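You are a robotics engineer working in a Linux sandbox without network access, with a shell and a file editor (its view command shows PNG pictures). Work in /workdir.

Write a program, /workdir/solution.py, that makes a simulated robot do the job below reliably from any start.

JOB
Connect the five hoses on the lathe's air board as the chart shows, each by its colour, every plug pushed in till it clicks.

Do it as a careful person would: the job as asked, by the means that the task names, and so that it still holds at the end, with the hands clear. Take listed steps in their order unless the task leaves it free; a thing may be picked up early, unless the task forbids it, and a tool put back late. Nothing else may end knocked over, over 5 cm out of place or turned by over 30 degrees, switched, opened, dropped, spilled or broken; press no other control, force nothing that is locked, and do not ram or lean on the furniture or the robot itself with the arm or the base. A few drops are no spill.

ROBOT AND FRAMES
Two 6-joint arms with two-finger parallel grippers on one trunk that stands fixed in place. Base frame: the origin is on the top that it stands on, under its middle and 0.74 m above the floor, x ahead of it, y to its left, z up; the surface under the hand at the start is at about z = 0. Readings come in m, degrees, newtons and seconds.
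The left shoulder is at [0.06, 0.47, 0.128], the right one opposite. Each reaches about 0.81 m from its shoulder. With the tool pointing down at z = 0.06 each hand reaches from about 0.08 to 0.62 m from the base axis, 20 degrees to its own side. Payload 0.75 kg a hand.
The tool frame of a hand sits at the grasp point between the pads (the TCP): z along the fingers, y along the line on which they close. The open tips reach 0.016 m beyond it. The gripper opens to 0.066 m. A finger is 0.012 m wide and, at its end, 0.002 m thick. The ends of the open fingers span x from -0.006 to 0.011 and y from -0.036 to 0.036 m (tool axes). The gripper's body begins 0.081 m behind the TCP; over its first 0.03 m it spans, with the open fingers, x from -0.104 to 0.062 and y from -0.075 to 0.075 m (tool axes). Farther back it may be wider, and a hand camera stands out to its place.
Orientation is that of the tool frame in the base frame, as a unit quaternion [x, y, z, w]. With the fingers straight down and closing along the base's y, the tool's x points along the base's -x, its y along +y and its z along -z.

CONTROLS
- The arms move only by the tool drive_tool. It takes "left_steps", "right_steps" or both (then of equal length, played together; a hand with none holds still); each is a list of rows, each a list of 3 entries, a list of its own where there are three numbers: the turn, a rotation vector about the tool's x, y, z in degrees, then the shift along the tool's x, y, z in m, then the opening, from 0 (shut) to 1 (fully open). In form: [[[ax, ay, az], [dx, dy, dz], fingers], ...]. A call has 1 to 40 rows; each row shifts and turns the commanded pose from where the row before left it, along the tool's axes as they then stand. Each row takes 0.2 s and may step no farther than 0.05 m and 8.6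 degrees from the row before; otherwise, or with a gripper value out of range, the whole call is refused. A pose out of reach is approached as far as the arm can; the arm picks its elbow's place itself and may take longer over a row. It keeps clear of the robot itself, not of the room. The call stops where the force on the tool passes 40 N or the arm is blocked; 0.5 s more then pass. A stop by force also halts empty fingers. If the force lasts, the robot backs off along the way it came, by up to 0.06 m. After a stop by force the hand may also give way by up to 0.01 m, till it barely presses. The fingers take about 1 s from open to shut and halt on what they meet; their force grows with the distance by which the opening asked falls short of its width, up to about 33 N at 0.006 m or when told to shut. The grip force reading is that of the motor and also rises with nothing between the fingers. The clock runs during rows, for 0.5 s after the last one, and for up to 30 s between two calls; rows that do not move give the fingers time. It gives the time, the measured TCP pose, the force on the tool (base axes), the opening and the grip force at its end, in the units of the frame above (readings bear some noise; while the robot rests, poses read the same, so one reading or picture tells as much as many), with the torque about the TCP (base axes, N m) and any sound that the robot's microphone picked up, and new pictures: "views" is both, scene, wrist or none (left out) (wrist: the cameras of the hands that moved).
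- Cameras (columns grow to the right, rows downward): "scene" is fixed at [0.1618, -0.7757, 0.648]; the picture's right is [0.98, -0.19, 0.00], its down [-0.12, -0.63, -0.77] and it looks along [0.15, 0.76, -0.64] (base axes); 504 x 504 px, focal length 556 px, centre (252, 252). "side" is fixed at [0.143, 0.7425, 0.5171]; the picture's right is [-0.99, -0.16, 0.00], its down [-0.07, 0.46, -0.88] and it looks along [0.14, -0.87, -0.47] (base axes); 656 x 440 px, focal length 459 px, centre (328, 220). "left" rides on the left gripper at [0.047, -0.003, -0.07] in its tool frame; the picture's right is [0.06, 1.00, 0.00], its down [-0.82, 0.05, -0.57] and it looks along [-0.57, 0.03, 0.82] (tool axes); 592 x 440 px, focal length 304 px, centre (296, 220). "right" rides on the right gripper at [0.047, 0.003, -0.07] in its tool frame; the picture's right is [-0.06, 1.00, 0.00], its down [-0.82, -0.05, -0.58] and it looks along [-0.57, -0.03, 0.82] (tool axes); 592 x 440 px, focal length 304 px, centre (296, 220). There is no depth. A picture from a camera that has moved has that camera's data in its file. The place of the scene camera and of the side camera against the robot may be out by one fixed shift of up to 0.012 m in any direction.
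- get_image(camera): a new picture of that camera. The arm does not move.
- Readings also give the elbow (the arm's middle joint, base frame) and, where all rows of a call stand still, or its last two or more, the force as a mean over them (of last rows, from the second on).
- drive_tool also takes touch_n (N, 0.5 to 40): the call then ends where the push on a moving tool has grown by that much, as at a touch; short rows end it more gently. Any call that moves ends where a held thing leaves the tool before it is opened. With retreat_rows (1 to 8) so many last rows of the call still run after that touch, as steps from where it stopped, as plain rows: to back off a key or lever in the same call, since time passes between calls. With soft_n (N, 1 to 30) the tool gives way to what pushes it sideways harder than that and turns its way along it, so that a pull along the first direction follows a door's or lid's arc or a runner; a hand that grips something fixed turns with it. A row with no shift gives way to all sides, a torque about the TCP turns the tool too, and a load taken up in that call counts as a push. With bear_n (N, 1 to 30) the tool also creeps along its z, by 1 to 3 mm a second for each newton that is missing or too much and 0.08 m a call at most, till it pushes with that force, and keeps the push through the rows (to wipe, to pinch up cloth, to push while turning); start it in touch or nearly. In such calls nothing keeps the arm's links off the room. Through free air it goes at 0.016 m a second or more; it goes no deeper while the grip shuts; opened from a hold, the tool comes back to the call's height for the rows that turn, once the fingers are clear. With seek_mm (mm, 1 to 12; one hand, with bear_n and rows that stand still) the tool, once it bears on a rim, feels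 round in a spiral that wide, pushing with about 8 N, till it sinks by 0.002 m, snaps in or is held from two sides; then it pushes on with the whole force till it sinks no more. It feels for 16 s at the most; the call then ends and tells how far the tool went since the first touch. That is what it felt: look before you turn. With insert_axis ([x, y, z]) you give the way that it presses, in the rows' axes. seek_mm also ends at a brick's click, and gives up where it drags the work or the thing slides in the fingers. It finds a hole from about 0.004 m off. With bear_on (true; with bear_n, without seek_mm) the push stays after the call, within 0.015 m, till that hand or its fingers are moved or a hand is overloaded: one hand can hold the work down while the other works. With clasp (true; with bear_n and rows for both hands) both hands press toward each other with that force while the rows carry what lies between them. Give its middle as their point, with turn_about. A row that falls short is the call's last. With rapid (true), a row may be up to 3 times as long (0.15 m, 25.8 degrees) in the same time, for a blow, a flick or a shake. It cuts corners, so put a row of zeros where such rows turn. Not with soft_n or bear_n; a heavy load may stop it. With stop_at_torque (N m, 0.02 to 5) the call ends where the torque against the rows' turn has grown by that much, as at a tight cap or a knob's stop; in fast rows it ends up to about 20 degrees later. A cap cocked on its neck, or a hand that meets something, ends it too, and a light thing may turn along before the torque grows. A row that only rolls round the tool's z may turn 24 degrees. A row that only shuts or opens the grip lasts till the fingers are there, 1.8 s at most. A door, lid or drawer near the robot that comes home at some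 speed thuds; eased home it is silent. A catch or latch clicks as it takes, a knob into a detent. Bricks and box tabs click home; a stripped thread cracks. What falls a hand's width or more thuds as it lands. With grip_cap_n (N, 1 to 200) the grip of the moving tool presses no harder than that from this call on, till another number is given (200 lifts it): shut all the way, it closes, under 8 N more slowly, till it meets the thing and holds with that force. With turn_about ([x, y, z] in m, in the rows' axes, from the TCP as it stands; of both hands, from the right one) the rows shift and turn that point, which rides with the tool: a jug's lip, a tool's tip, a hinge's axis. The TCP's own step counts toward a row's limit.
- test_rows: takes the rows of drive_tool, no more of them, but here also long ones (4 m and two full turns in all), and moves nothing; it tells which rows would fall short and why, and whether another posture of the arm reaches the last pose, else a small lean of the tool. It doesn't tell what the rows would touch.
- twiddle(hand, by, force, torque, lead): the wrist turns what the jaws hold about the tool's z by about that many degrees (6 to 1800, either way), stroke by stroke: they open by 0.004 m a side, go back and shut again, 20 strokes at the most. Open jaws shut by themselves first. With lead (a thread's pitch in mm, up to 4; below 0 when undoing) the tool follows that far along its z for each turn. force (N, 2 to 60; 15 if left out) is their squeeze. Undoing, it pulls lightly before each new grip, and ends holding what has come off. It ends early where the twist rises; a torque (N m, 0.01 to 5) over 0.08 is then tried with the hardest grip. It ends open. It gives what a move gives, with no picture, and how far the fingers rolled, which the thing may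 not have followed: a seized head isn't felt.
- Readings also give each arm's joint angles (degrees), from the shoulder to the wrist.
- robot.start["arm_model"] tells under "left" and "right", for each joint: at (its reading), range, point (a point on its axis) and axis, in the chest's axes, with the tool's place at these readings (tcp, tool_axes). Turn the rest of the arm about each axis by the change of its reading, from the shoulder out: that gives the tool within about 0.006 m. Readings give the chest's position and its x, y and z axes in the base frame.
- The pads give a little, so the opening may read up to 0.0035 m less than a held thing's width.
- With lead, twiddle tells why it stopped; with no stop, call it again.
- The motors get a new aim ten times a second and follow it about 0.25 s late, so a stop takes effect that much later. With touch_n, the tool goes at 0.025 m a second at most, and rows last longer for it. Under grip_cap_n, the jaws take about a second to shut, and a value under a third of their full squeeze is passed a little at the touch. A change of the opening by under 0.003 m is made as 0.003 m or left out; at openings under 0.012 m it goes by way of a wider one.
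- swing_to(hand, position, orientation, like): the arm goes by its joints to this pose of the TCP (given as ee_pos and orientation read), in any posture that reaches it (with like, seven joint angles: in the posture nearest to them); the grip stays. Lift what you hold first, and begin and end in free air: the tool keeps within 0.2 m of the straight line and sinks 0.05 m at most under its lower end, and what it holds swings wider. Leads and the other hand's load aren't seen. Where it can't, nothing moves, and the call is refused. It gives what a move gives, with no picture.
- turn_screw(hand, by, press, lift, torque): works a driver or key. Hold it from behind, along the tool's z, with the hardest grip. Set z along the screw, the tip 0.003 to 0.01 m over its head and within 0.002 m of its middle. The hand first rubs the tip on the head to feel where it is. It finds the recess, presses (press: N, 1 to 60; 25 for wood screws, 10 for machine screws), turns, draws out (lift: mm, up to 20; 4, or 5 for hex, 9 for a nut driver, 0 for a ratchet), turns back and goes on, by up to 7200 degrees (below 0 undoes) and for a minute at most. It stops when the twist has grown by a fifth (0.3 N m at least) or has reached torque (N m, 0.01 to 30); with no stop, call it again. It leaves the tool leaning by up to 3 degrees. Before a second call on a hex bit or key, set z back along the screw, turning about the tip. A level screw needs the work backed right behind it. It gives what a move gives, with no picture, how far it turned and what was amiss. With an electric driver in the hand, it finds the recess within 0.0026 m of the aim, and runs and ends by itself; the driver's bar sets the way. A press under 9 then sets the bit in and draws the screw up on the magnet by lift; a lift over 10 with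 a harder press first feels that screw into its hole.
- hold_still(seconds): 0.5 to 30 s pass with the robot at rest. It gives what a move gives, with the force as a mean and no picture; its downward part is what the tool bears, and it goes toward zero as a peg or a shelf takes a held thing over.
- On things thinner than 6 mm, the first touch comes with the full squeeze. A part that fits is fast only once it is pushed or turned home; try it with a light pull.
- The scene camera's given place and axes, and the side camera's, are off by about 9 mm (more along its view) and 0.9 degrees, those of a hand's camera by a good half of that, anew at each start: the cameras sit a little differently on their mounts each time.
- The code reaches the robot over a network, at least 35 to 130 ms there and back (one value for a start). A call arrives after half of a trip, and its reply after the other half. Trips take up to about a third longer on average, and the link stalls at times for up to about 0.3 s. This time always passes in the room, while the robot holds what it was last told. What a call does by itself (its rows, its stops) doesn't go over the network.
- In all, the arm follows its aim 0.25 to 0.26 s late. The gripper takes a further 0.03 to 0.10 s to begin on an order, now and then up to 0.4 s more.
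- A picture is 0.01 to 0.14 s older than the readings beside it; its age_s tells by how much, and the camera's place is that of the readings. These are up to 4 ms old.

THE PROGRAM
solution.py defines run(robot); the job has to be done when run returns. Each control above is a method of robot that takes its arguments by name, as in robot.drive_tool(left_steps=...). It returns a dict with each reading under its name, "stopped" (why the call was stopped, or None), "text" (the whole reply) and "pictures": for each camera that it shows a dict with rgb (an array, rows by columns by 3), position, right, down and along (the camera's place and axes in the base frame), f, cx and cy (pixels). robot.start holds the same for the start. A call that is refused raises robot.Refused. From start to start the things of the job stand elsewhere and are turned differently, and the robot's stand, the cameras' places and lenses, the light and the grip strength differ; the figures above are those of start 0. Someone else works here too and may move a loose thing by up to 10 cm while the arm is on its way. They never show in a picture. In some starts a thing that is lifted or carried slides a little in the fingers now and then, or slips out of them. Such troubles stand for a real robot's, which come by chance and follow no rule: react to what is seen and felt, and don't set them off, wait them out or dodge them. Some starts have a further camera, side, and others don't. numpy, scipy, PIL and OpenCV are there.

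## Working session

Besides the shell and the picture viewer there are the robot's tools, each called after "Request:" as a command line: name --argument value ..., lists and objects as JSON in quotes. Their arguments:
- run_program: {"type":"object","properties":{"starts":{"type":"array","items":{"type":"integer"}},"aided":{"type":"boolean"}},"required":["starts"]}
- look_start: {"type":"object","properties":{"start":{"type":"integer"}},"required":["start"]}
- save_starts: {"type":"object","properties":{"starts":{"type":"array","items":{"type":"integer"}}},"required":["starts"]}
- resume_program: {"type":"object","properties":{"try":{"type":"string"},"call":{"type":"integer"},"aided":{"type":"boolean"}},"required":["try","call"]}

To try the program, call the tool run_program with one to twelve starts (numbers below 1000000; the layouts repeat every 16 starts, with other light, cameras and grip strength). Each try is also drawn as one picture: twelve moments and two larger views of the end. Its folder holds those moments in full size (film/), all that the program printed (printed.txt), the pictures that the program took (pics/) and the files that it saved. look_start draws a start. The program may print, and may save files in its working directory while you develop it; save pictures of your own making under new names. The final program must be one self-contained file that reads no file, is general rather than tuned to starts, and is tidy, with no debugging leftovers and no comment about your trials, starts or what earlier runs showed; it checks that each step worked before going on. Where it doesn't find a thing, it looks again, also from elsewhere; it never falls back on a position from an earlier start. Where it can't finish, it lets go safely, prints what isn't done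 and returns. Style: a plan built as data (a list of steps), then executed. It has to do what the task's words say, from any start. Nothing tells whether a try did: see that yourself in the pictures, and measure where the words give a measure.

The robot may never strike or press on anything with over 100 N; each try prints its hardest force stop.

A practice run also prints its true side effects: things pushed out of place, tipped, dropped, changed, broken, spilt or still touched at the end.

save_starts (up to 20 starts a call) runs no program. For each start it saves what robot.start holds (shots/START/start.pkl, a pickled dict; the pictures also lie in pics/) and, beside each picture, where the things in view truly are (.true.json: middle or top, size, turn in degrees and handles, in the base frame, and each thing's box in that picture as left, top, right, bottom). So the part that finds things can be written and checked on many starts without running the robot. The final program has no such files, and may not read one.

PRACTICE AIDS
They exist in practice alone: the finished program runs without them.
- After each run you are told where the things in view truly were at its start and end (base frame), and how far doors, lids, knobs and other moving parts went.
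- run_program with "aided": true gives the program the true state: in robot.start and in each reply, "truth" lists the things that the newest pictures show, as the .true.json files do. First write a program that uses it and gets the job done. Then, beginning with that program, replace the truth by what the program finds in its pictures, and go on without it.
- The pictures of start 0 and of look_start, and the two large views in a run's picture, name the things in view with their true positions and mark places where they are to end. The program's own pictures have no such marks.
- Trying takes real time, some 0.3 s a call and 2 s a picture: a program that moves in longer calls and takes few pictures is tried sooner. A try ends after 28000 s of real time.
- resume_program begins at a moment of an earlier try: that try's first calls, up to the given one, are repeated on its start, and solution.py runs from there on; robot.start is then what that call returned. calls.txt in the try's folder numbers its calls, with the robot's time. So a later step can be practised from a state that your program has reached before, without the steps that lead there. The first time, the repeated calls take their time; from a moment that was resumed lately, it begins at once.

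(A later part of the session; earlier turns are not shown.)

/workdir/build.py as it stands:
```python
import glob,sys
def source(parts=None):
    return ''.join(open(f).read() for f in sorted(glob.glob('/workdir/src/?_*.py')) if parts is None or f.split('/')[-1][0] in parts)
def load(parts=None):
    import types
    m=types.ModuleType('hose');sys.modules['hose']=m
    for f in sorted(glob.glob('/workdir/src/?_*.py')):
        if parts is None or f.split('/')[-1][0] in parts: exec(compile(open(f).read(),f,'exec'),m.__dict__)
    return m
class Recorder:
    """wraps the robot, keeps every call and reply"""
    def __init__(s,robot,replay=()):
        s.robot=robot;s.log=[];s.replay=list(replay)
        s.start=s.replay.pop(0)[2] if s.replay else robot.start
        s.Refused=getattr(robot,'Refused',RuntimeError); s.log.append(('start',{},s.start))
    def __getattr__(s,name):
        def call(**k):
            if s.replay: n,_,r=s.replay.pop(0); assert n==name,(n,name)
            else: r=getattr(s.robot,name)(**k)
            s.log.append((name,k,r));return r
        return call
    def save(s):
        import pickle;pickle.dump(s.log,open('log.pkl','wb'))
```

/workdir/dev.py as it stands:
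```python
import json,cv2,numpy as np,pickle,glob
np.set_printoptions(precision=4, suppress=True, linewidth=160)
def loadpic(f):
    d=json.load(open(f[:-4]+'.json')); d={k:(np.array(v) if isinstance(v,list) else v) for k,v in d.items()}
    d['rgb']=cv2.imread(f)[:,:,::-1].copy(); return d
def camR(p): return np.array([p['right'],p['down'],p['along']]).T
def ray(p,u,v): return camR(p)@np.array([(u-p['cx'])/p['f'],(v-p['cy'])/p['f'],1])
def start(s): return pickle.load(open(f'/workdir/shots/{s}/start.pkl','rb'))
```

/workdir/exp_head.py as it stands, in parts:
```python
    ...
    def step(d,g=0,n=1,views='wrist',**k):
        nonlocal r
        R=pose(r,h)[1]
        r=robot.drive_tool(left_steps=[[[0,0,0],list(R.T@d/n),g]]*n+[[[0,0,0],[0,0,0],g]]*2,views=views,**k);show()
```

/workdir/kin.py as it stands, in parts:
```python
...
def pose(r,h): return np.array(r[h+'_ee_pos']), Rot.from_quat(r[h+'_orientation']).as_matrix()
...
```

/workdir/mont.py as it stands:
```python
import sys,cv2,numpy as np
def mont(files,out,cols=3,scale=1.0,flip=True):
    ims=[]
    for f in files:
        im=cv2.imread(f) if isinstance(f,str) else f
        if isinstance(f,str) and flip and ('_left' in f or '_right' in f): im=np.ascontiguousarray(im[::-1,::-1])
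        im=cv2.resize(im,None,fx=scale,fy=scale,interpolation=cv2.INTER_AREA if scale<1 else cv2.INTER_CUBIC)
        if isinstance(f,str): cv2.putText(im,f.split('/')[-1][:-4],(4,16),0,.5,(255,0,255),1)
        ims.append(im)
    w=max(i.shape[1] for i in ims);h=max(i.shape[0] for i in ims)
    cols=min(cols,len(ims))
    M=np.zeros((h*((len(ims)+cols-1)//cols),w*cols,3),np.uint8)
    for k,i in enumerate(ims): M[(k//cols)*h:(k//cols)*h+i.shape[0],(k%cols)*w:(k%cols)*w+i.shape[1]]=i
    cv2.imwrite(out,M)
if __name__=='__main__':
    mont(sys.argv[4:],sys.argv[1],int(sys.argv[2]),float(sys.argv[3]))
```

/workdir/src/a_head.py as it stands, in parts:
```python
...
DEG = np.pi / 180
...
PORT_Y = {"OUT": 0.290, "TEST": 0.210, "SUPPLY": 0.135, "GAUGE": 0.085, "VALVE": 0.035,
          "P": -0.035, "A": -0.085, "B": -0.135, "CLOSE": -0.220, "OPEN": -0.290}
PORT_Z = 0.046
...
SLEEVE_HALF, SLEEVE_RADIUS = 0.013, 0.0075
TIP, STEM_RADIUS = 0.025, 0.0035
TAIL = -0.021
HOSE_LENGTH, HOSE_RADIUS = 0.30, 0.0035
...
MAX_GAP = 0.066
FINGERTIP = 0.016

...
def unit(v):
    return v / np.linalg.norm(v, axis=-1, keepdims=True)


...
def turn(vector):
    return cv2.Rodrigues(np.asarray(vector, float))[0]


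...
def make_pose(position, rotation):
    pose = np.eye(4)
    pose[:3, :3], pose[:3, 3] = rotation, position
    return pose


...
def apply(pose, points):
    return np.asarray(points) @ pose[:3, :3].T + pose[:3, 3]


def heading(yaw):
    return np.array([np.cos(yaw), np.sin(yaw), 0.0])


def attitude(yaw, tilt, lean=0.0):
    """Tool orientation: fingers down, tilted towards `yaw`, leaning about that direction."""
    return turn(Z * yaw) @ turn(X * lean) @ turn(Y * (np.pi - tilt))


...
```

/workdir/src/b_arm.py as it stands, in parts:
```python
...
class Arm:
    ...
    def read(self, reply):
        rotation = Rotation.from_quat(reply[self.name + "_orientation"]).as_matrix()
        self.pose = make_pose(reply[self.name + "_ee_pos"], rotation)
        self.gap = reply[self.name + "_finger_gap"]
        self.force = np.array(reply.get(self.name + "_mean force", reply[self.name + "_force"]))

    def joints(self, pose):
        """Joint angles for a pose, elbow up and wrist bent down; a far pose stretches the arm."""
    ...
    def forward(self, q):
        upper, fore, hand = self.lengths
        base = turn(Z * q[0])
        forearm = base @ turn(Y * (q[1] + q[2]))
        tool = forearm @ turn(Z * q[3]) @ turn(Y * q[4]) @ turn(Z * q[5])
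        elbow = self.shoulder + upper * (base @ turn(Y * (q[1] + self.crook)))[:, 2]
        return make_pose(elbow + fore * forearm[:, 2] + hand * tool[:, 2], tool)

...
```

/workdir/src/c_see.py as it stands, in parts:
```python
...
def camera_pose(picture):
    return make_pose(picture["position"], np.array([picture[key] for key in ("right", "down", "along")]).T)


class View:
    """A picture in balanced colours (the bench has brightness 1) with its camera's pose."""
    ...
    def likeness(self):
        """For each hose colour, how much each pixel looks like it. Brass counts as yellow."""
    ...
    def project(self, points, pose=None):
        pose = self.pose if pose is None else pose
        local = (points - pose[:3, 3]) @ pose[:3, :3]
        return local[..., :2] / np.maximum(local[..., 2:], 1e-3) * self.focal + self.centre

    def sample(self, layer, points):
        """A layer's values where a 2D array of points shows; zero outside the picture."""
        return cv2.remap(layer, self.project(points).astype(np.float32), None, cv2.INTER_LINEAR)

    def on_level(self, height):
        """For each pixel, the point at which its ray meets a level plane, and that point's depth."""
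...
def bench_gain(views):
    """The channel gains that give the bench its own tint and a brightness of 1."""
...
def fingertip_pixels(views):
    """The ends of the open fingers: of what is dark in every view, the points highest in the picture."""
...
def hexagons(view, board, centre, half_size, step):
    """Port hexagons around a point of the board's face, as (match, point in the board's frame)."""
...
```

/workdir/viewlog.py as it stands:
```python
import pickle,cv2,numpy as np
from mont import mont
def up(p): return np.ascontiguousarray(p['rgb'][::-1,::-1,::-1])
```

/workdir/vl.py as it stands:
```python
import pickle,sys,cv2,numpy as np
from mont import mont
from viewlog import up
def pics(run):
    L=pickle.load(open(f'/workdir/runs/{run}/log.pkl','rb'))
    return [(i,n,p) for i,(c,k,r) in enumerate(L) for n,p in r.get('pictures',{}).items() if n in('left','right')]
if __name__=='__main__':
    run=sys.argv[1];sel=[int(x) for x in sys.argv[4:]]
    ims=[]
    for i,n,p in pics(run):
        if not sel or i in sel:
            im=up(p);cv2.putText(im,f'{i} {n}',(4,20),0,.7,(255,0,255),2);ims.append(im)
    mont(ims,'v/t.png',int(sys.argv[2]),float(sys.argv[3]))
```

View /workdir/v/t.png

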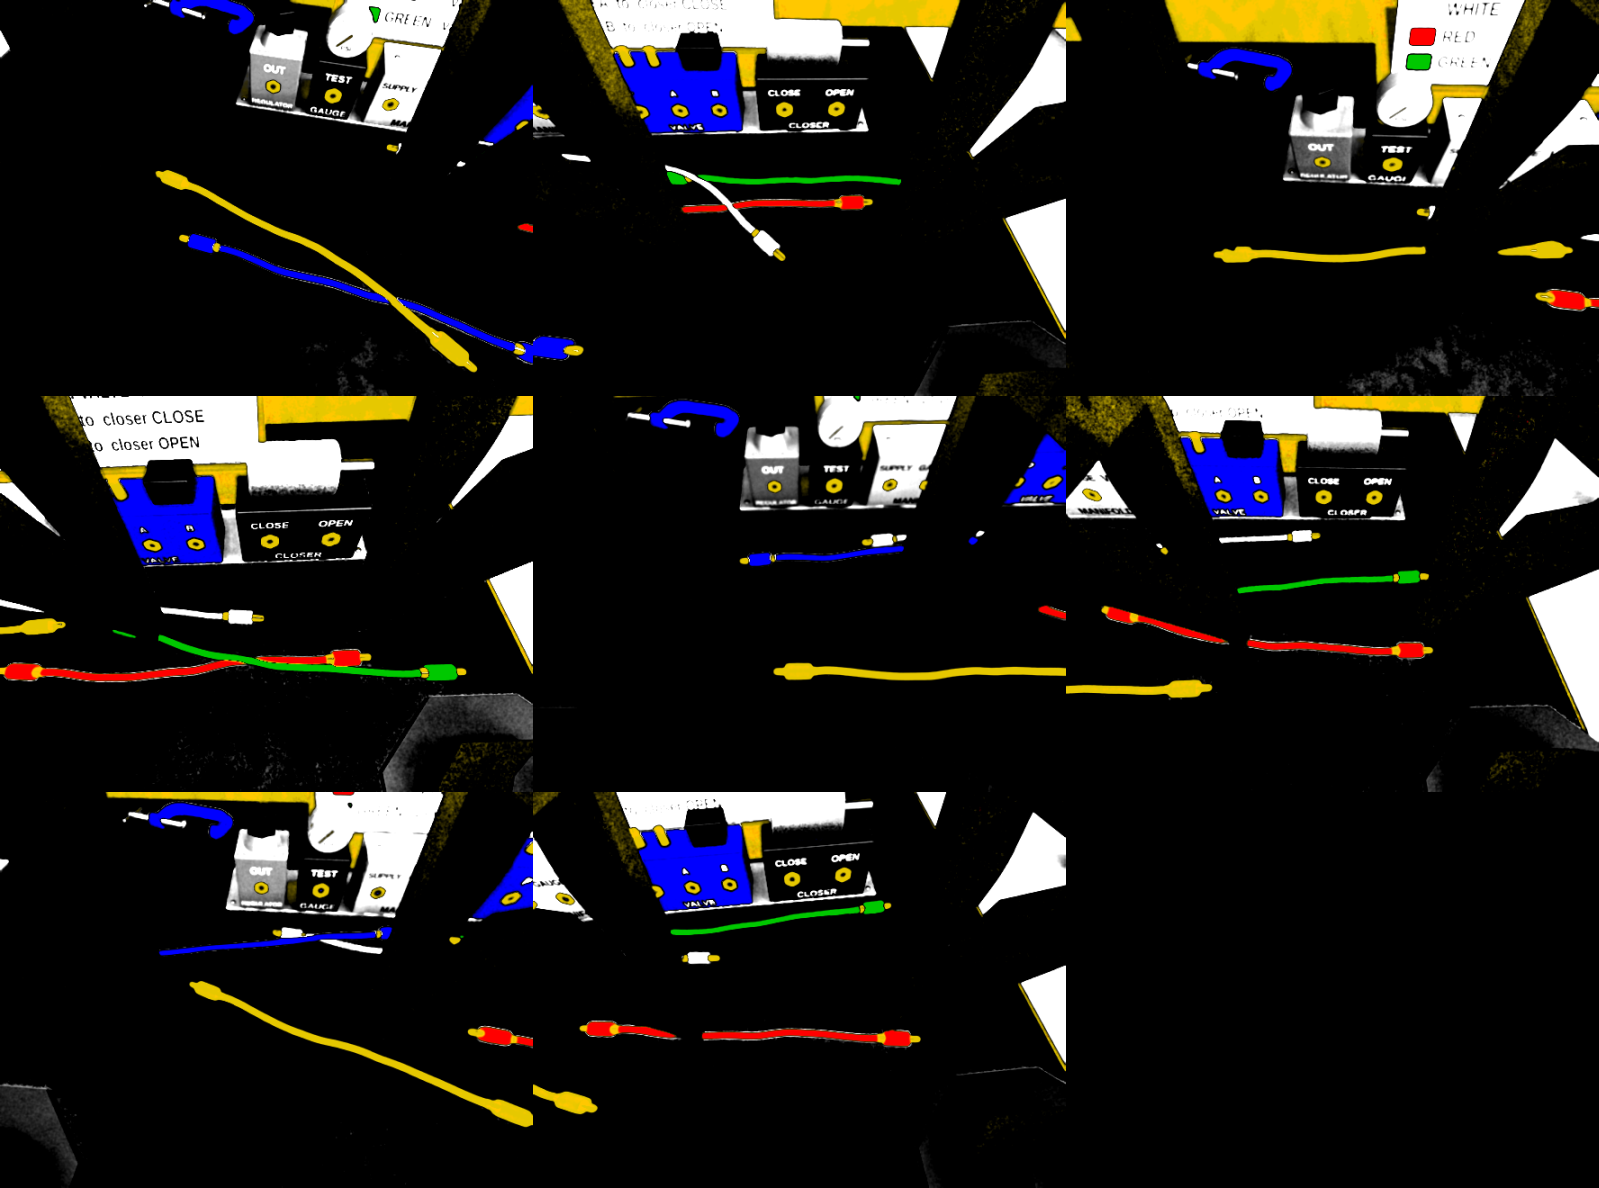

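```bash
cd /workdir; cat > src/d_plug.py <<'E'


# ---------------------------------------------------------------- plugs in pictures

@dataclass(eq=False)
class Plug:
    colour: str
    centre: np.ndarray  # the middle of the sleeve
    axis: np.ndarray  # towards the tip
    match: float = 0.0

    @property
    def tip(self):
        return self.centre + TIP * self.axis

    @property
    def yaw(self):
        return np.arctan2(self.axis[1], self.axis[0])

    def moved(self, pose):
        return Plug(self.colour, apply(pose, self.centre), pose[:3, :3] @ self.axis, self.match)


def plug_outline(tip_nearer):
    """Points of a plug's outline: station, radius, angle from the camera's side, outward way, is brass.

    The outward way is along the axis for a rim (1 or -1) and 0 for a flank.
    """
    def flanks(first, last, count, radius, brass):
        return [(s, radius, side * 90, 0, brass) for s in np.linspace(first, last, count) for side in (-1, 1)]

    def rim(station, radius, angles, way, brass):
        return [(station, radius, side * angle, way, brass) for angle in angles for side in (-1, 1)]

    near = 1 if tip_nearer else -1
    end = SLEEVE_HALF - 0.0004
    rows = flanks(-0.011, 0.011, 8, SLEEVE_RADIUS, False) \
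        + rim(-near * end, SLEEVE_RADIUS - 0.0003, (8, 24, 40, 56, 72), -near, False) \
        + rim(near * end, SLEEVE_RADIUS - 0.0003, (105, 120, 135), near, False) \
        + rim(TIP - 0.0012, STEM_RADIUS * 0.75, (160, 120) if tip_nearer else (20, 60), 1, True)
    if tip_nearer:
        rows += flanks(0.015, 0.021, 3, STEM_RADIUS, True) + rim(SLEEVE_HALF, STEM_RADIUS, (20, 60), -1, True)
    else:
        rows += flanks(-0.020, -0.015, 3, FERRULE_RADIUS, True) + rim(-SLEEVE_HALF, FERRULE_RADIUS, (20, 60), 1, True)
    station, radius, angle, way, brass = np.array(rows).T
    return station[:, None], radius[:, None], angle[:, None] * DEG, way[:, None], brass > 0


def plug_match(view, colour, centres, axes):
    """How well plugs at these places (all facing the camera alike) agree with the picture, from 0 to 1."""
    station, radius, angle, way, brass = plug_outline(np.mean(np.sum((view.eye - centres) * axes, axis=1)) > 0)
    centres, axes = centres[:, None], axes[:, None]
    side = unit(np.cross(axes, view.eye - centres))
    up = np.cross(side, axes)
    radial = np.cos(angle) * up + np.sin(angle) * side
    points = centres + station * axes + radius * radial
    rays = points - view.eye
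    across = unit(np.cross(np.where(way == 0, axes, np.cross(axes, radial)), rays))
    across *= np.sign(np.sum(across * np.where(way == 0, radial, way * axes), axis=2, keepdims=True))
    pixel = across * np.linalg.norm(rays, axis=2, keepdims=True) / view.focal
    inside, outside = view.sample(view.colour, points - 1.3 * pixel), view.sample(view.colour, points + 1.3 * pixel)
    contrast = np.linalg.norm(inside - outside, axis=2) / (np.linalg.norm(inside + outside, axis=2) + 0.6)
    deep = points - pixel - 0.001 * across
    own = np.where(brass, view.sample(view.likeness["yellow"], deep), view.sample(view.likeness[colour], deep))
    beyond = np.where(brass, 0, view.sample(view.likeness[colour], points + pixel + 0.0012 * across))
    return np.mean(own * (1 - 0.6 * beyond) * (0.15 + 0.85 * contrast / (contrast + 0.08)), axis=1)


def fit_plug(view, guess, spread, frame=np.eye(3), rounds=9, count=140):
    """Search around a guess for the plug that best agrees with the picture.

    `spread` gives the likely errors: three shifts and three turns along the axes of `frame`.
    """
    def place(trials):
        steps = trials * spread
        turned = Rotation.from_rotvec(steps[:, 3:] @ frame.T).apply(guess.axis)
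        return guess.centre + steps[:, :3] @ frame.T, turned

    random = np.random.default_rng(0)
    mean, covariance = np.zeros(6), np.eye(6) * 1.5
    for _ in range(rounds):
        trials = random.multivariate_normal(mean, covariance, count)
        merit = plug_match(view, guess.colour, *place(trials)) - 0.004 * np.sum(trials ** 2, axis=1)
        best = trials[np.argsort(-merit)[:count // 8]]
        mean, covariance = best.mean(axis=0), 0.25 * covariance + 0.9 * np.cov(best.T)
    centres, axes = place(mean[None])
    return Plug(guess.colour, centres[0], axes[0], plug_match(view, guess.colour, centres, axes)[0])


def lying_plugs(view, colour, allowed):
    """Plugs of a colour that lie on the bench, within the pixels that are allowed."""
    points, depth = view.on_level(SLEEVE_RADIUS)
    mask = ndimage.binary_closing(view.likeness[colour] > 0.5, iterations=1)
    half_width = cv2.distanceTransform(mask.astype(np.uint8), cv2.DIST_L2, 5) * depth / view.focal
    half_width = cv2.GaussianBlur(half_width, (0, 0), 1.5)
    bulges = (half_width == ndimage.maximum_filter(half_width, 9)) & allowed \
        & (half_width > 1.35 * HOSE_RADIUS) & (half_width < 2 * SLEEVE_RADIUS)
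    axes = np.array([heading(yaw) for yaw in np.arange(0, 360, 12) * DEG])
    plugs = []
    for centre in points[bulges][np.argsort(-half_width[bulges])[:8]]:
        if any(np.linalg.norm(centre - plug.centre) < 0.02 for plug in plugs):
            continue
        fits = []
        for nearer in (True, False):
            ways = axes[(axes @ (view.eye - centre) > 0) == nearer]
            slid = (centre + np.arange(-3, 4)[:, None, None] * 0.003 * ways).reshape(-1, 3)
            ways = np.tile(ways, (7, 1))
            matches = plug_match(view, colour, slid, ways)
            fits.append(Plug(colour, slid[matches.argmax()], ways[matches.argmax()], matches.max()))
        fits = [refit_lying(view, fit) for fit in fits if fit.match > 0.2]
        plugs += sorted((fit for fit in fits if fit.match > 0.3), key=lambda fit: -fit.match)[:1]
    return plugs


def refit_lying(view, guess):
    """Fit a plug that lies on the bench or on another hose."""
    frame = np.array([guess.axis, np.cross(Z, guess.axis), Z]).T
    return fit_plug(view, guess, np.array([0.003, 0.002, 0.002, 0, 3 * DEG, 7 * DEG]), frame)
E
sed -i 's/^TAIL = -0.021/TAIL, FERRULE_RADIUS = -0.021, 0.005/' src/a_head.py
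cat > src/e_cal.py <<'E'


# ---------------------------------------------------------------- calibration

PORT_POINTS = {name: np.array([0, y, PORT_Z]) for name, y in PORT_Y.items()}


def nudge(step):
    return make_pose(step[:3], turn(step[3:]))


class Calibration:
    """A Kalman filter over the board's pose and, for each arm, its joints' and its camera's errors.

    The last six entries are the error of the one picture that is being taken in.
    """

    BOARD, PICTURE = slice(0, 3), slice(27, 33)
    PICTURE_SPREAD = np.array([0.0006] * 3 + [0.25 * DEG] * 3)

    def __init__(self, arms, pictures):
        arm_spread = [*np.array([0.7, 1.0, 1.0, 2.5, 2.5, 2.5]) * DEG, 0.005, 0.005, 0.005, *[0.6 * DEG] * 3]
        self.state = np.zeros(33)
        self.covariance = np.diag(np.r_[0.05, 0.03, 2 * DEG, arm_spread, arm_spread, self.PICTURE_SPREAD] ** 2)
        self.first = {arm: 3 + 12 * i for i, arm in enumerate(arms)}
        self.mounts = {arm: np.linalg.inv(arm.pose) @ camera_pose(pictures[arm.name]) for arm in arms}

    def board(self, state=None):
        x, y, yaw = (self.state if state is None else state)[self.BOARD]
        return make_pose([x, y, 0], turn(Z * yaw))

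    def port(self, name):
        return apply(self.board(), PORT_POINTS[name])

    def own(self, arm, state=None):
        """An arm's joint errors and its camera's error."""
        return (self.state if state is None else state)[self.first[arm]:][:12].reshape(2, 6)

    def mount(self, arm, state=None):
        return self.mounts[arm] @ nudge(self.own(arm, state)[1])

    def tool(self, arm, state=None):
        """Where the tool truly is."""
        return arm.forward(arm.joints(arm.pose) + self.own(arm, state)[0])

    def reading(self, arm, pose):
        """What the arm reads when its tool is truly at a pose."""
        return arm.forward(arm.joints(pose) - self.own(arm)[0])

    def camera(self, arm, state=None):
        state = self.state if state is None else state
        return self.tool(arm, state) @ nudge(state[self.PICTURE]) @ self.mount(arm, state)

    def new_picture(self):
        self.state[self.PICTURE] = 0
        self.covariance[self.PICTURE] = self.covariance[:, self.PICTURE] = 0
        self.covariance[self.PICTURE, self.PICTURE] = np.diag(self.PICTURE_SPREAD ** 2)

    @staticmethod
    def linearised(predict, state):
        value = predict(state).ravel()
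        return value, np.array([predict(state + 1e-5 * e).ravel() - value for e in np.eye(len(state))]).T / 1e-5

    def update(self, predict, pixels, noise):
        state = self.state
        for _ in range(3):
            value, slope = self.linearised(predict, state)
            gain = np.linalg.solve(slope @ self.covariance @ slope.T + noise ** 2 * np.eye(len(value)),
                                   slope @ self.covariance).T
            state = self.state + gain @ (np.ravel(pixels) - value + slope @ (state - self.state))
        self.state = state
        self.covariance = self.covariance - gain @ slope @ self.covariance
        self.covariance = (self.covariance + self.covariance.T) / 2

    def take_fingertips(self, arm, views):
        tips = np.array([[FINGERTIP_EDGE, side * (arm.gap / 2 + 0.001), FINGERTIP] for side in (-1, 1)])
        self.update(lambda state: views[0].project(tips, self.mount(arm, state)), fingertip_pixels(views), 1.0)

    def take_ports(self, arm, view, found, needed=1):
        """Match hexagons to ports, take in the largest set that agrees, and return those ports' names."""
        if len(found) < needed:
            return []
        names, noise = np.array(list(PORT_POINTS)), 0.45
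        ports = np.array(list(PORT_POINTS.values()))
        pixels = view.project(apply(self.board(), [point for _, point in found]))

        def predict(state):
            return view.project(apply(self.board(state), ports), self.camera(arm, state))

        value, slope = self.linearised(predict, self.state)
        value, spread = value.reshape(-1, 2), slope @ self.covariance @ slope.T + noise ** 2 * np.eye(len(slope))

        def cost(pairs):
            rows = [2 * port + i for _, port in pairs for i in (0, 1)]
            miss = np.ravel([pixels[hexagon] - value[port] for hexagon, port in pairs])
            return miss @ np.linalg.solve(spread[np.ix_(rows, rows)], miss) - 20 * len(pairs)

        ahead = (apply(self.board(), ports) - view.eye) @ view.pose[:3, 2] > 0.04
        likely = [pair for pair in itertools.product(range(len(found)), np.flatnonzero(ahead)) if cost([pair]) < 0]
        best = []
        for seed in likely:
            pairs = [seed]
            while True:
                grown = min((pairs + [pair] for pair in likely if all(pair[0] != h and pair[1] != p for h, p in pairs)),
                            key=cost, default=pairs)
                if cost(grown) >= cost(pairs):
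                    break
                pairs = grown
            best = min(best, pairs, key=cost) if best else pairs
        if len(best) < needed:
            return []
        hexagon, port = np.array(best).T
        self.update(lambda state: predict(state)[port], pixels[hexagon], noise)
        view.pose = self.camera(arm)
        return list(names[port])
E
sed -i 's/^FINGERTIP = 0.016/FINGERTIP, FINGERTIP_EDGE = 0.016, 0.008/' src/a_head.py
cat > t_cal.py <<'E'
from vl import *
from dev import *
import build,time,sys;H=build.load('abcde');DEG=H.DEG
np.set_printoptions(precision=2)
def truthplugs(r): return [(t['name'].split()[0],np.array(t['centre'])) for t in r.get('truth',[]) if 'plug' in t['name']]
def draw(im,v,p):
    for s,c in((0,(255,0,255)),(H.TIP,(0,0,255))):
        u=v.project(p.centre+s*p.axis);cv2.circle(im,tuple(np.round(u).astype(int)),2,c,-1)
    cv2.putText(im,'%.2f'%p.match,tuple(np.round(u+5).astype(int)),0,.5,(255,255,0),1)
ims=[]
for run in sys.argv[1:]:
    L=pickle.load(open(f'/workdir/runs/{run}/log.pkl','rb'));st=L[0][2]
    arms=[H.Arm(n,st) for n in('left','right')];C=H.Calibration(arms,st['pictures']);G={}
    for a in arms:
        ps=[L[i][2]['pictures'][a.name] for i in range(4)]
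        G[a]=H.bench_gain([H.View(p,H.camera_pose(p)) for p in ps]);C.take_fingertips(a,[H.View(p,None,G[a]) for p in ps])
    p=L[1][2]['pictures']['right'];v=H.View(p,H.camera_pose(p),G[arms[1]])
    fs=np.arange(.26,.56,.02);sc=[sum(m-.6 for m,_ in H.hexagons(v,H.make_pose([f,-.06,0],np.eye(3)),np.array([0,0,.046]),(.36,.06),.001)) for f in fs]
    C.state[:2]=fs[np.argmax(sc)],-.05
    for i,(c,k,r) in enumerate(L):
        if i==0: continue
        for a in arms[::-1]:
            a.read(r)
            if a.name not in r['pictures']: continue
            t=time.time();C.new_picture();v=H.View(r['pictures'][a.name],C.camera(a),G[a])
            h=H.hexagons(v,C.board(),np.array([0,0,.046]),(.36,.05 if i<3 else .015),.001)
            n=C.take_ports(a,v,[x for x in h if x[0]>.65]);t1=time.time()-t
            o=[];im=r['pictures'][a.name]['rgb'][:,:,::-1].copy()
            if a.gap>.02:
                pts,_=v.on_level(.0075);ok=(pts[...,0]<C.state[0]-.005)&(pts[...,0]>-.05)&(abs(pts[...,1]+.03)<.5)
                for col in H.CHART:
                    for p in H.lying_plugs(v,col,ok):
                        draw(im,v,p)
                        T=[x for cc,x in truthplugs(r) if cc==col];e=min([p.centre+.002*p.axis-x for x in T] or [np.ones(3)],key=np.linalg.norm)
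                        o.append(col[0]+'%.2f(%d %d %d)'%(p.match,*np.round(e*1000)))
                ims.append(im)
            print(i,a.name[0],len(h),len(n),(C.state[C.PICTURE]/C.PICTURE_SPREAD).round(1) if n else '',' '.join(o),'%.1f %.1f'%(t1,time.time()-t))
    print(C.state[:3]*[1000,1000,1/DEG])
    for a in arms: o=C.own(a);print(o[0]/DEG,o[1,:3]*1000,o[1,3:]/DEG)
mont(ims[:12],'v/t.png',3,1)
E
python3 t_cal.py 012_start1
```

```text
1 r 6 5 [ 0.   0.  -0.   0.1 -0.1 -0. ] b0.76(-2 -2 1) w0.74(0 -3 -1) r0.69(-2 -3 0) g0.36(-3 -4 0) 0.1 0.4
1 l 3 3 [-0.   0.   0.   0.1  0.1 -0.2] b0.67(10 -5 0) y0.71(3 -3 -1) y0.70(11 -7 0) 0.0 0.3
2 r 4 4 [-0.1 -0.  -0.1 -0.2 -0.1  0.2] b0.73(1 -2 0) w0.67(0 -5 1) r0.71(-3 -5 0) g0.39(-4 -9 0) 0.0 0.3
2 l 3 3 [-0.  -0.   0.  -0.1  0.1  0. ] b0.66(9 -5 1) b0.63(1 -4 1) y0.68(9 -6 1) y0.70(4 -3 0) 0.0 0.3
3 r 3 3 [ 0.2 -0.1 -0.   0.2  0.1  0. ] r0.74(-1 -7 0) g0.41(1 -5 -2) 0.0 0.2
3 l 3 3 [ 0.2 -0.1 -0.   0.2  0.1  0. ] y0.36(6 -15 2) r0.78(3 -5 0) 0.0 0.2
5 l 0 0  b0.66(1 -5 0) y0.69(3 -6 -1) w0.40(-274 293 0) r0.75(2 -8 1) g0.76(1 -10 0) 0.0 0.4
6 l 0 0  b0.59(1 -7 -1) y0.69(5 -2 0) 0.0 0.2
7 l 0 0  b0.60(1 -6 1) y0.65(3 -5 0) 0.0 0.2
8 l 0 0  b0.59(1 -5 1) y0.64(3 -5 0) 0.0 0.2
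9 l 0 0  b0.59(1 -11 -1) y0.63(3 -5 0) 0.0 0.2
10 l 0 0   0.0 0.0
11 l 2 2 [ 0.1  0.1 -0.1  0.2  0.1 -0.3]  0.0 0.0
12 l 2 2 [-0.1 -0.  -0.1 -0.  -0.1  0.1]  0.0 0.0
13 l 2 1 [-0.1 -0.1 -0.1  0.  -0.1  0. ]  0.0 0.0
14 l 1 1 [-0.1 -0.3 -0.1  0.1 -0.1  0.1]  0.0 0.0
15 l 2 1 [-0.1  0.1 -0.1 -0.  -0.1 -0. ]  0.0 0.0
16 l 2 2 [-0.5 -0.1  0.1  0.3 -0.1 -0.6]  0.0 0.0
20 l 1 1 [-0.3 -0.2 -0.5  0.1 -0.4  0.1]  0.0 0.0
23 r 7 5 [ 0.2  0.2 -0.2 -0.   0.3  0. ] b0.71(1 -3 0) b0.50(6 3 0) y0.69(2 -4 0) w0.64(2 -5 0) r0.69(2 -4 0) 0.0 0.4
24 r 5 4 [ 0.5 -0.1  0.1  0.   0.3  0.2] b0.54(5 6 0) y0.71(1 -4 0) w0.60(3 -7 -1) r0.70(2 -3 0) g0.45(2 -5 0) 0.0 0.4
25 r 5 4 [ 0.6 -0.8 -0.6  0.2  0.8 -0.1] b0.53(4 -2 -1) y0.71(1 -1 -1) w0.58(3 -2 -1) r0.66(3 -3 0) 0.0 0.3
26 r 5 3 [ 0.  -0.1 -0.   0.   0.3  0.1] b0.49(5 6 0) y0.71(1 0 -1) w0.60(4 3 -1) r0.65(2 -2 0) 0.0 0.3
27 r 5 3 [ 0.  -0.2 -0.   0.2  0.2  0.6] b0.49(2 17 -1) y0.70(2 3 -1) r0.64(2 0 0) 0.0 0.3
28 r 1 0   0.0 0.0
29 r 3 3 [ 0.1  0.6 -0.3  0.4 -0.  -0.3]  0.0 0.0
30 r 2 1 [-0.  -0.3 -0.3  0.5 -0.1  0.1]  0.0 0.0
31 r 1 1 [ 0.   0.3 -0.  -0.1  0.  -0.1]  0.0 0.0
32 r 1 1 [ 0.1  0.1  0.1 -0.   0.  -0. ]  0.0 0.0
33 r 1 1 [ 0.1  0.1  0.1 -0.   0.  -0. ]  0.0 0.0
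34 r 1 1 [ 0.2  0.4  0.2 -0.1  0.1 -0.1]  0.0 0.0
38 r 1 1 [-0.  -0.4 -0.   0.  -0.   0.3]  0.0 0.0
[432.51 -65.95  -0.55]
[ 0.01 -0.21  0.05 -2.09 -2.36 -6.3 ] [1.21 0.02 5.35] [-0.09 -0.09  0.19]
[-0.19  0.19 -0.04 -2.2   0.68  0.48] [-2.67  3.36  1.83] [-0.08 -0.34  0.05]
```

```bash
cd /workdir; python3 t_cal.py 012_start20 012_start2 012_start13 | cut -c1-170 | grep -v '^.. . . 0   0'
```

```text
1 r 5 5 [-0.   0.  -0.   0.1 -0.  -0. ] y0.69(2 0 0) w0.75(1 -1 0) r0.72(0 1 0) r0.59(1 -1 -1) g0.66(-1 0 0) 0.1 0.4
1 l 4 4 [0.  0.1 0.  0.1 0.  0.1] b0.57(-4 -3 1) y0.63(-3 -4 1) w0.73(-1 -2 0) 0.0 0.3
2 r 4 4 [-0.1  0.  -0.2 -0.1 -0.4  0. ] y0.53(-6 9 -2) w0.30(-362 -112 2) w0.75(-5 0 1) r0.60(-4 1 -1) g0.66(-4 1 1) 0.0 0.4
2 l 4 3 [-0.1 -0.  -0.1  0.3 -0.3  0. ] b0.62(-8 -2 0) b0.37(-6 1 1) y0.75(-5 6 0) y0.61(-8 -2 1) w0.73(-8 -1 1) w0.32(-355 -126 1) 0.0 0.4
3 r 3 3 [ 0.1 -0.1  0.   0.   0.1  0.1] b0.76(-7 1 1) w0.74(-5 0 0) g0.65(-6 -1 0) g0.64(-5 -1 0) 0.0 0.4
3 l 3 3 [-0.   0.3  0.1 -0.1  0.1 -0.3] b0.64(-6 -1 0) w0.50(-6 -2 0) 0.0 0.3
5 l 2 2 [ 0.4  0.1  0.1 -0.  -0.3 -0.6] b0.75(-7 -2 0) y0.62(-6 -2 1) r0.70(-6 -4 -2) r0.68(-5 -1 0) g0.67(-7 -3 0) g0.35(-9 -4 0) 0.0 0.5
6 l 1 1 [ 0.   0.1 -0.2 -0.5 -0.3 -0.2] y0.64(-6 -2 1) r0.68(-4 -2 0) 0.0 0.2
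7 l 0 0  y0.61(-6 -2 0) r0.68(-5 -3 0) 0.0 0.2
8 l 0 0  y0.60(-6 -3 0) r0.68(-5 -3 0) 0.0 0.2
9 l 0 0  y0.60(-6 -2 0) r0.69(-4 -5 0) 0.0 0.2
11 l 4 3 [ 0.1  0.1 -0.  -0.1  0.1  0.4]  0.0 0.0
12 l 1 1 [-0.   0.1  0.  -0.1  0.  -0. ]  0.0 0.0
13 l 2 1 [ 0.2 -0.9  0.2  0.2  0.1  0.3]  0.0 0.0
14 l 2 1 [ 0.1 -1.   0.1  0.2  0.1  0.3]  0.0 0.0
16 l 1 1 [-0.1 -0.2 -0.   0.  -0.   0.1]  0.0 0.0
20 l 1 1 [ 0.   0.3  0.  -0.   0.  -0.2]  0.0 0.0
23 r 2 2 [ 0.4  0.2  0.1 -0.3  0.4  0.2] b0.72(-7 -2 1) b0.51(-6 -4 0) y0.69(-6 5 -5) w0.43(-11 -1 0) r0.69(-6 -2 1) g0.65(-6 -3 1) 0.0 0.5
24 r 1 1 [ 0.6 -0.1  0.2 -0.1  0.2  0.5] b0.60(-6 0 -1) b0.54(-6 -2 1) y0.68(-6 9 -5) r0.69(-6 -2 1) g0.63(-6 -2 0) 0.0 0.4
25 r 1 0  b0.66(-7 0 0) y0.64(-5 23 -5) g0.64(-6 -1 0) 0.0 0.3
26 r 0 0  b0.56(-7 0 -1) y0.64(-5 30 -5) g0.62(-6 -1 1) 0.0 0.3
27 r 0 0  b0.52(-7 4 0) y0.63(-2 34 -6) g0.62(-6 -1 0) 0.0 0.3
29 r 2 2 [-0.4  0.1 -0.7 -0.5 -0.6 -0.6]  0.0 0.0
30 r 2 1 [ 0.1  0.2  0.1 -0.1  0.1 -0.1]  0.0 0.0
31 r 1 1 [-0.1  0.4 -0.1 -0.1 -0.1 -0.1]  0.0 0.0
32 r 1 1 [-0.1  0.3 -0.1 -0.1 -0.1 -0.1]  0.0 0.0
33 r 1 1 [ 0.   0.6 -0.  -0.1 -0.  -0.2]  0.0 0.0
34 r 1 1 [-0.1  0.5 -0.1 -0.1 -0.1 -0.1]  0.0 0.0
38 r 1 1 [-0.3 -0.5 -0.5  0.  -0.4  0.4]  0.0 0.0
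[422.57 -62.15  -0.14]
[ 0.44 -0.26 -0.05 -2.2   1.98  4.69] [-4.52  0.08 -2.57] [-0.38 -0.2   0.12]
[-0.13  0.03 -0.2  -0.08  2.85 -1.35] [ -0.79   0.09 -10.97] [-0.31  0.59 -0.03]
1 r 4 4 [-0.   0.   0.  -0.1  0.  -0. ] y0.71(6 4 1) w0.75(4 4 1) r0.75(3 5 0) r0.75(6 2 1) g0.69(2 4 0) 0.0 0.4
1 l 2 2 [-0.  0. -0. -0. -0. -0.] y0.72(3 3 1) y0.62(1 1 0) r0.76(1 -1 0) 0.0 0.3
2 r 4 4 [ 0.   0.   0.  -0.2  0.1 -0.1] b0.73(0 1 0) w0.71(-1 3 1) r0.70(0 2 0) r0.74(0 2 0) g0.68(0 2 0) 0.0 0.4
2 l 3 3 [-0.1  0.1 -0.1 -0.2 -0.2 -0. ] b0.62(0 2 0) b0.66(-1 -1 0) y0.65(-4 1 1) w0.42(-1 11 0) r0.72(-2 -3 -1) 0.0 0.4
3 r 4 3 [-0.  -0.1  0.1  0.   0.1  0.1] y0.71(-2 7 1) w0.76(-1 3 0) r0.75(-1 2 0) g0.66(-1 3 -1) 0.0 0.3
3 l 3 3 [-0.  -0.  -0.   0.1 -0.   0. ] y0.70(-5 2 0) y0.72(-2 4 1) w0.52(-2 2 0) 0.0 0.3
5 l 6 4 [ 0.8  0.  -0.2 -0.1  0.4 -0.5] b0.70(0 1 0) y0.66(-1 2 0) w0.58(-1 1 1) r0.70(-2 1 0) r0.71(-1 1 0) g0.67(-1 0 -1) g0.58(0 1 0) 0.0 0.5
6 l 6 5 [ 0.3 -0.2 -0.1  0.   0.6 -0. ] y0.65(-2 2 1) w0.60(-1 3 1) r0.72(-2 1 0) r0.70(0 3 1) g0.68(-2 1 -1) 0.0 0.4
7 l 4 3 [0.2 0.3 0.  0.1 0.1 0.2] y0.65(-2 3 1) w0.59(-1 -2 0) r0.74(-2 1 0) r0.69(-1 -1 0) g0.65(-2 2 -1) 0.0 0.4
8 l 4 3 [-0.   0.2 -0.2 -0.1 -0.  -0. ] y0.64(-2 3 1) r0.74(-2 1 1) r0.68(-1 -2 1) g0.64(-2 2 -1) 0.0 0.3
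9 l 4 3 [ 0.  -0.1  0.   0.1 -0.1  0.2] y0.63(-2 3 0) r0.58(-2 2 0) r0.68(-1 -3 0) g0.65(-1 1 -1) 0.0 0.4
10 l 2 1 [-0.  -0.1 -0.   0.1 -0.   0.2]  0.0 0.0
11 l 3 2 [ 0.1 -0.2 -0.1  0.2  0.   0.3]  0.0 0.0
13 l 1 1 [ 0.2 -0.8  0.2  0.2  0.1  0.3]  0.0 0.0
14 l 1 1 [ 0.7 -1.   0.5  0.2  0.3  0.3]  0.0 0.0
15 l 1 1 [ 0.1 -0.   0.1  0.   0.   0. ]  0.0 0.0
16 l 1 1 [ 0.2 -1.1  0.2  0.2  0.1  0.3]  0.0 0.0
20 l 1 1 [-0.1  0.3 -0.1 -0.  -0.1 -0.2]  0.0 0.0
23 r 6 6 [ 0.4  0.1  0.1 -0.2  0.1  0.1] b0.74(0 1 0) y0.79(-4 2 0) y0.69(-4 6 -1) w0.67(-2 3 -1) r0.50(-1 2 0) g0.66(-1 2 -1) 0.0 0.4
24 r 6 6 [-0.3 -0.2  0.   0.1  0.1  0. ] b0.43(4 5 -1) y0.80(-4 -1 -1) y0.68(-3 1 0) w0.64(-2 0 0) g0.63(-2 2 -1) 0.0 0.4
25 r 4 4 [-0.   0.2 -0.  -0.1  0.2 -0.4] y0.70(-3 2 -1) y0.82(-4 20 0) g0.62(-2 1 -1) 0.0 0.3
26 r 4 4 [ 0.2  0.2  0.3 -0.3 -0.1 -0.1] y0.70(-3 0 -1) y0.84(-4 17 1) g0.63(-1 1 -1) 0.0 0.3
27 r 4 4 [ 0.1 -0.   0.3 -0.1  0.   0.3] y0.72(-3 0 -1) y0.80(-3 9 2) g0.64(-1 1 -1) 0.0 0.3
28 r 2 2 [-0.  -0.1 -0.   0.  -0.2  0.2]  0.0 0.0
29 r 2 2 [-0.3  0.1 -0.4 -0.1 -0.3 -0.5]  0.0 0.0
30 r 1 1 [ 0.2  0.3  0.2 -0.2  0.2 -0.1]  0.0 0.0
31 r 1 1 [ 0.2  0.4  0.2 -0.1  0.1 -0.2]  0.0 0.0
32 r 1 1 [ 0.2  0.2  0.2 -0.   0.1 -0.1]  0.0 0.0
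33 r 1 1 [ 0.2  0.2  0.2 -0.   0.1 -0. ]  0.0 0.0
34 r 1 1 [ 0. -0.  0.  0.  0.  0.]  0.0 0.0
38 r 1 1 [ 0.1  0.1  0.2 -0.   0.2 -0.1]  0.0 0.0
[328.12 -57.76   0.3 ]
[-0.05  0.01 -0.13  1.27  1.79 -0.63] [-0.8   3.71 -0.43] [ 0.45  0.05 -0.47]
[-0.12 -0.39  0.19  1.6  -0.1  -1.91] [-3.86 -3.83  2.19] [-0.16  0.47  0.05]
1 r 6 5 [-0.   0.   0.  -0.1  0.1  0. ] y0.71(4 2 1) w0.76(5 7 0) r0.72(7 5 0) r0.72(3 3 0) g0.62(7 7 1) 0.1 0.4
1 l 4 4 [-0.   0.   0.   0.1  0.  -0.1] y0.64(-1 -2 1) y0.74(5 8 1) w0.64(5 3 0) r0.77(3 2 1) 0.0 0.3
2 r 5 4 [-0.1  0.  -0.2 -0.2 -0.3  0. ] b0.55(-1 3 0) y0.70(1 3 0) w0.74(0 6 0) g0.66(2 5 1) 0.0 0.3
2 l 3 3 [-0.2  0.  -0.1  0.1 -0.3 -0.2] b0.41(0 6 0) y0.68(3 8 0) y0.64(-1 2 1) w0.74(0 3 1) g0.33(0 -19 1) 0.0 0.4
3 r 3 3 [ 0.  -0.1  0.1  0.   0.1  0.3] w0.76(2 4 0) 0.0 0.2
3 l 3 3 [ 0.1  0.1  0.   0.   0.1 -0.1] y0.69(0 2 1) w0.58(2 4 -1) g0.72(2 2 0) 0.0 0.3
5 r 2 1 [ 0.3 -0.2 -0.   0.2  0.2  0.4] b0.54(-1 -2 0) y0.68(2 3 1) y0.69(0 -1 1) w0.63(1 1 0) r0.70(2 1 0) g0.68(1 2 0) 0.0 0.4
6 r 0 0  b0.49(-3 -3 0) y0.70(3 2 3) y0.70(-3 -5 -1) w0.49(2 6 0) r0.69(1 2 0) g0.56(1 3 1) 0.0 0.4
7 r 2 2 [ 0.2 -0.2 -0.   0.  -0.1  0.3] y0.72(3 2 1) y0.70(-3 -3 0) r0.68(2 2 0) 0.0 0.3
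8 r 2 2 [ 0.1  0.  -0.  -0.1 -0.1 -0.2] y0.68(2 3 0) y0.70(-3 -5 0) r0.67(1 2 0) 0.0 0.3
9 r 1 1 [ 0.  -0.1  0.  -0.   0.1  0.1] y0.54(4 11 -1) y0.71(-3 -3 0) r0.67(1 2 0) 0.0 0.3
11 r 5 5 [ 0.3 -0.2 -0.4  0.2 -0.   0.1]  0.0 0.0
12 r 2 2 [ 0.1  0.2  0.  -0.4  0.1  0.3]  0.0 0.0
13 r 1 1 [ 0.1  0.1  0.1 -0.   0.  -0. ]  0.0 0.0
14 r 2 1 [ 0.1  0.2  0.1 -0.   0.1 -0.1]  0.0 0.0
15 r 2 1 [ 0.   0.2  0.  -0.   0.  -0.1]  0.0 0.0
16 r 1 1 [-0.   0.1 -0.  -0.  -0.  -0. ]  0.0 0.0
20 r 1 1 [ 0.   0.2  0.  -0.   0.  -0.2]  0.0 0.0
[430.78 -56.77   0.23]
[ 0.24 -0.32  0.33 -0.28  0.3  -1.31] [ 0.26 -0.93 -2.1 ] [-0.17 -0.15  0.29]
[-0.8  -0.25  0.07  3.13 -0.61  0.83] [-2.22 -0.61 -6.37] [-0.12 -0.07 -0.29]
```

```bash
cd /workdir; cat > t_hand.py <<'E'
from vl import *
from dev import *
import build,time,sys;H=build.load('abcde');DEG=H.DEG
np.set_printoptions(precision=1)
def outline(im,v,p,sc,o):
    st,r,an,way,br=H.plug_outline((v.eye-p.centre)@p.axis>0);side=H.unit(np.cross(p.axis,v.eye-p.centre));up_=np.cross(side,p.axis)
    for u,b in zip(v.project(p.centre+st*p.axis+r*(np.cos(an)*up_+np.sin(an)*side)),br):
        cv2.circle(im,tuple(np.round((u+.5-o)*sc-.5).astype(int)),1,(255,0,255) if b else(255,255,0),-1)
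if __name__=='__main__':
  ims=[]
  for run,cols in (('012_start1',('yellow','green')),('012_start2',('yellow','green')),('012_start20',('yellow','green')),('012_start13',(0,'red'))):
    L=pickle.load(open(f'/workdir/runs/{run}/log.pkl','rb'));st=L[0][2]
    arms=[H.Arm(n,st) for n in('left','right')];C=H.Calibration(arms,st['pictures']);G={}
    for a in arms:
        ps=[L[i][2]['pictures'][a.name] for i in range(4)]
        G[a]=H.bench_gain([H.View(p,H.camera_pose(p)) for p in ps]);C.take_fingertips(a,[H.View(p,None,G[a]) for p in ps])
    for a,col in zip(arms,cols):
        k=0
        for i,(c,_,r) in enumerate(L):
            a.read(r)
            if a.name not in r['pictures'] or a.gap>.02: continue
            v=H.View(r['pictures'][a.name],C.mount(a),G[a]);t=time.time()
            g=H.Plug(col,np.array([0,0,.006]),H.attitude(0,20*DEG).T@H.X)
            p=H.fit_plug(v,g,np.array([.004,.0007,.004,1.5*DEG,4*DEG,1.5*DEG]),rounds=12,count=200)
            ax=H.attitude(0,20*DEG)@p.axis
            print(run[9:],i,'%.2f'%p.match,p.centre*1000,p.tip*1000,ax[1:]/DEG,'%.2f'%(time.time()-t))
            if k in(0,4):
                im=cv2.resize((np.clip(v.colour/1.7,0,1)**.7*255).astype(np.uint8)[70:270,226:366,::-1],None,fx=2,fy=2,interpolation=cv2.INTER_CUBIC)
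                outline(im,v,p,2,np.array([226,70]));ims.append(im[::-1,::-1].copy())
            k+=1
  mont(ims,'v/t.png',7,1)
E
python3 t_hand.py
```

```text
1 10 0.53 [9.1 0.2 8.4] [-13.9   0.3  18.3] [ 0.2 -3.3] 0.08
1 11 0.53 [8.5 0.2 9.4] [-14.5   0.2  19.1] [ 0.  -2.9] 0.07
1 12 0.55 [8.7 0.1 9. ] [-14.2  -0.1  18.9] [-0.6 -3.3] 0.07
1 13 0.56 [8.8 0.1 8.6] [-14.1   0.   18.5] [-0.1 -3.4] 0.07
1 14 0.56 [8.6 0.2 9.1] [-14.4   0.5  18.8] [ 0.6 -2.9] 0.07
1 15 0.53 [8.4 0.2 9.6] [-14.6   0.2  19.3] [ 0.1 -2.9] 0.07
1 16 0.55 [8.7 0.1 9.1] [-14.3   0.   18.9] [-0.1 -3.1] 0.07
1 20 0.61 [8.9 0.2 8.7] [-14.    0.5  18.8] [ 0.6 -3.7] 0.07
1 28 0.42 [ 3.8 -0.2 10.3] [-20.1  -0.3  17.8] [-0.2  2.6] 0.07
1 29 0.41 [ 3.6 -0.2 10.3] [-20.4   0.3  17.5] [1.2 3.4] 0.07
1 30 0.35 [ 3.9 -0.4 10. ] [-19.8  -0.2  17.7] [0.5 2. ] 0.07
1 31 0.39 [ 3.  -0.2 11.2] [-21.    0.1  18.1] [0.6 4. ] 0.07
1 32 0.39 [ 3.3 -0.2 10.7] [-20.7   0.2  17.9] [0.9 3.2] 0.07
1 33 0.38 [ 3.2 -0.1 10.7] [-20.7   0.3  17.8] [1.  3.5] 0.06
1 34 0.37 [ 3.3 -0.2 10.6] [-20.7   0.1  17.6] [0.7 3.8] 0.07
1 38 0.41 [ 3.3 -0.2 10.8] [-20.6   0.2  18.1] [0.9 3.1] 0.06
2 10 0.53 [ 5.7  0.2 15.4] [-18.2   0.1  22.8] [-0.2  2.9] 0.07
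2 11 0.52 [ 5.3  0.1 16.2] [-18.8   0.4  22.9] [0.5 4.4] 0.07
2 12 0.50 [ 5.   0.2 16.7] [-19.    0.5  23.7] [0.6 3.9] 0.06
2 13 0.53 [ 4.9  0.1 16.9] [-19.1   0.1  23.7] [0.1 4.1] 0.07
2 14 0.52 [ 5.3  0.1 15.9] [-18.7  -0.1  22.8] [-0.3  3.8] 0.06
2 15 0.48 [ 5.4  0.  15.7] [-18.5  -0.2  23. ] [-0.4  3. ] 0.06
2 16 0.52 [ 5.4  0.  15.8] [-18.6  -0.1  22.8] [-0.4  3.7] 0.06
2 20 0.55 [ 5.6  0.1 15.7] [-18.3   0.2  23.2] [0.2 2.6] 0.06
2 28 0.56 [ 6.8 -0.2  9.3] [-16.8  -0.5  17.6] [-0.6  0.5] 0.06
2 29 0.59 [ 6.5 -0.1  9.7] [-17.    0.3  18.2] [0.9 0.1] 0.06
2 30 0.61 [ 6.9 -0.2  8.7] [-16.5  -0.3  17.4] [-0.1 -0.2] 0.07
2 31 0.61 [ 7.1 -0.1  8.9] [-16.4   0.1  17.4] [0.5 0.2] 0.07
2 32 0.61 [ 6.9 -0.1  9. ] [-16.5   0.2  17.6] [ 0.7 -0.2] 0.06
2 33 0.60 [ 6.6 -0.1  9.5] [-17.   -0.   17.7] [0.  0.8] 0.06
2 34 0.61 [ 7.1 -0.   9. ] [-16.4   0.3  17.4] [0.8 0.3] 0.06
2 38 0.64 [ 6.8 -0.   9.3] [-16.6   0.2  18. ] [ 0.4 -0.4] 0.07
20 10 0.52 [ 1.7  0.5 18.5] [-21.9   1.9  26.7] [3.1 0.9] 0.07
20 11 0.53 [ 1.3  0.6 18.8] [-22.6   1.9  26.1] [2.9 2.8] 0.07
20 12 0.53 [ 1.3  0.6 18.9] [-22.6   1.9  26.3] [2.9 2.9] 0.07
20 13 0.52 [ 1.8  0.5 17.7] [-22.1   1.6  25. ] [2.5 2.9] 0.07
20 14 0.53 [ 1.5  0.4 18.5] [-22.3   1.5  25.9] [2.5 2.7] 0.06
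20 15 0.54 [ 1.4  0.4 18.5] [-22.5   1.3  25.8] [2.2 3. ] 0.06
20 16 0.53 [ 2.2  0.4 17.3] [-21.7   1.3  24.9] [2.  2.4] 0.06
20 20 0.52 [ 2.6  0.4 16.9] [-21.    1.2  25.1] [1.9 1. ] 0.06
20 28 0.56 [-0.5 -0.4 12.3] [-24.4  -0.1  19.9] [0.9 2.4] 0.06
20 29 0.61 [-1.4 -0.4 12.6] [-25.2   0.2  20.3] [1.4 2.2] 0.06
20 30 0.59 [-1.4 -0.5 12.7] [-25.2  -0.4  20.3] [0.4 2.3] 0.06
20 31 0.61 [-1.3 -0.4 12.4] [-25.2   0.   20. ] [1.  2.5] 0.06
20 32 0.61 [-1.2 -0.4 12.4] [-25.    0.   19.9] [1.  2.5] 0.06
20 33 0.58 [-1.5 -0.5 12.7] [-25.3  -0.   20.3] [1.1 2.3] 0.06
20 34 0.58 [-1.2 -0.5 12.4] [-24.9  -0.2  20.2] [0.6 1.9] 0.06
20 38 0.60 [-0.8 -0.5 12.5] [-24.6   0.1  20.2] [1.2 2. ] 0.06
13 10 0.58 [ 3.7 -0.4 11.6] [-19.8  -0.4  20.3] [ 0.1 -0.2] 0.06
13 11 0.59 [ 3.1 -0.4 12.5] [-20.5   0.1  20.8] [1.  0.6] 0.06
13 12 0.58 [ 3.4 -0.4 12.3] [-20.2  -0.1  20.7] [0.7 0.4] 0.06
13 13 0.57 [ 3.7 -0.5 11.6] [-19.8  -0.4  20.2] [ 0.2 -0. ] 0.06
13 14 0.59 [ 3.2 -0.4 12.5] [-20.3   0.1  20.8] [1.  0.5] 0.07
13 15 0.59 [ 3.3 -0.4 12.3] [-20.2   0.1  20.6] [1.  0.5] 0.06
13 16 0.57 [ 3.4 -0.4 12. ] [-20.1   0.   20.4] [0.9 0.3] 0.06
13 20 0.60 [ 3.4 -0.3 11.7] [-20.1   0.1  20. ] [0.9 0.5] 0.06
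```

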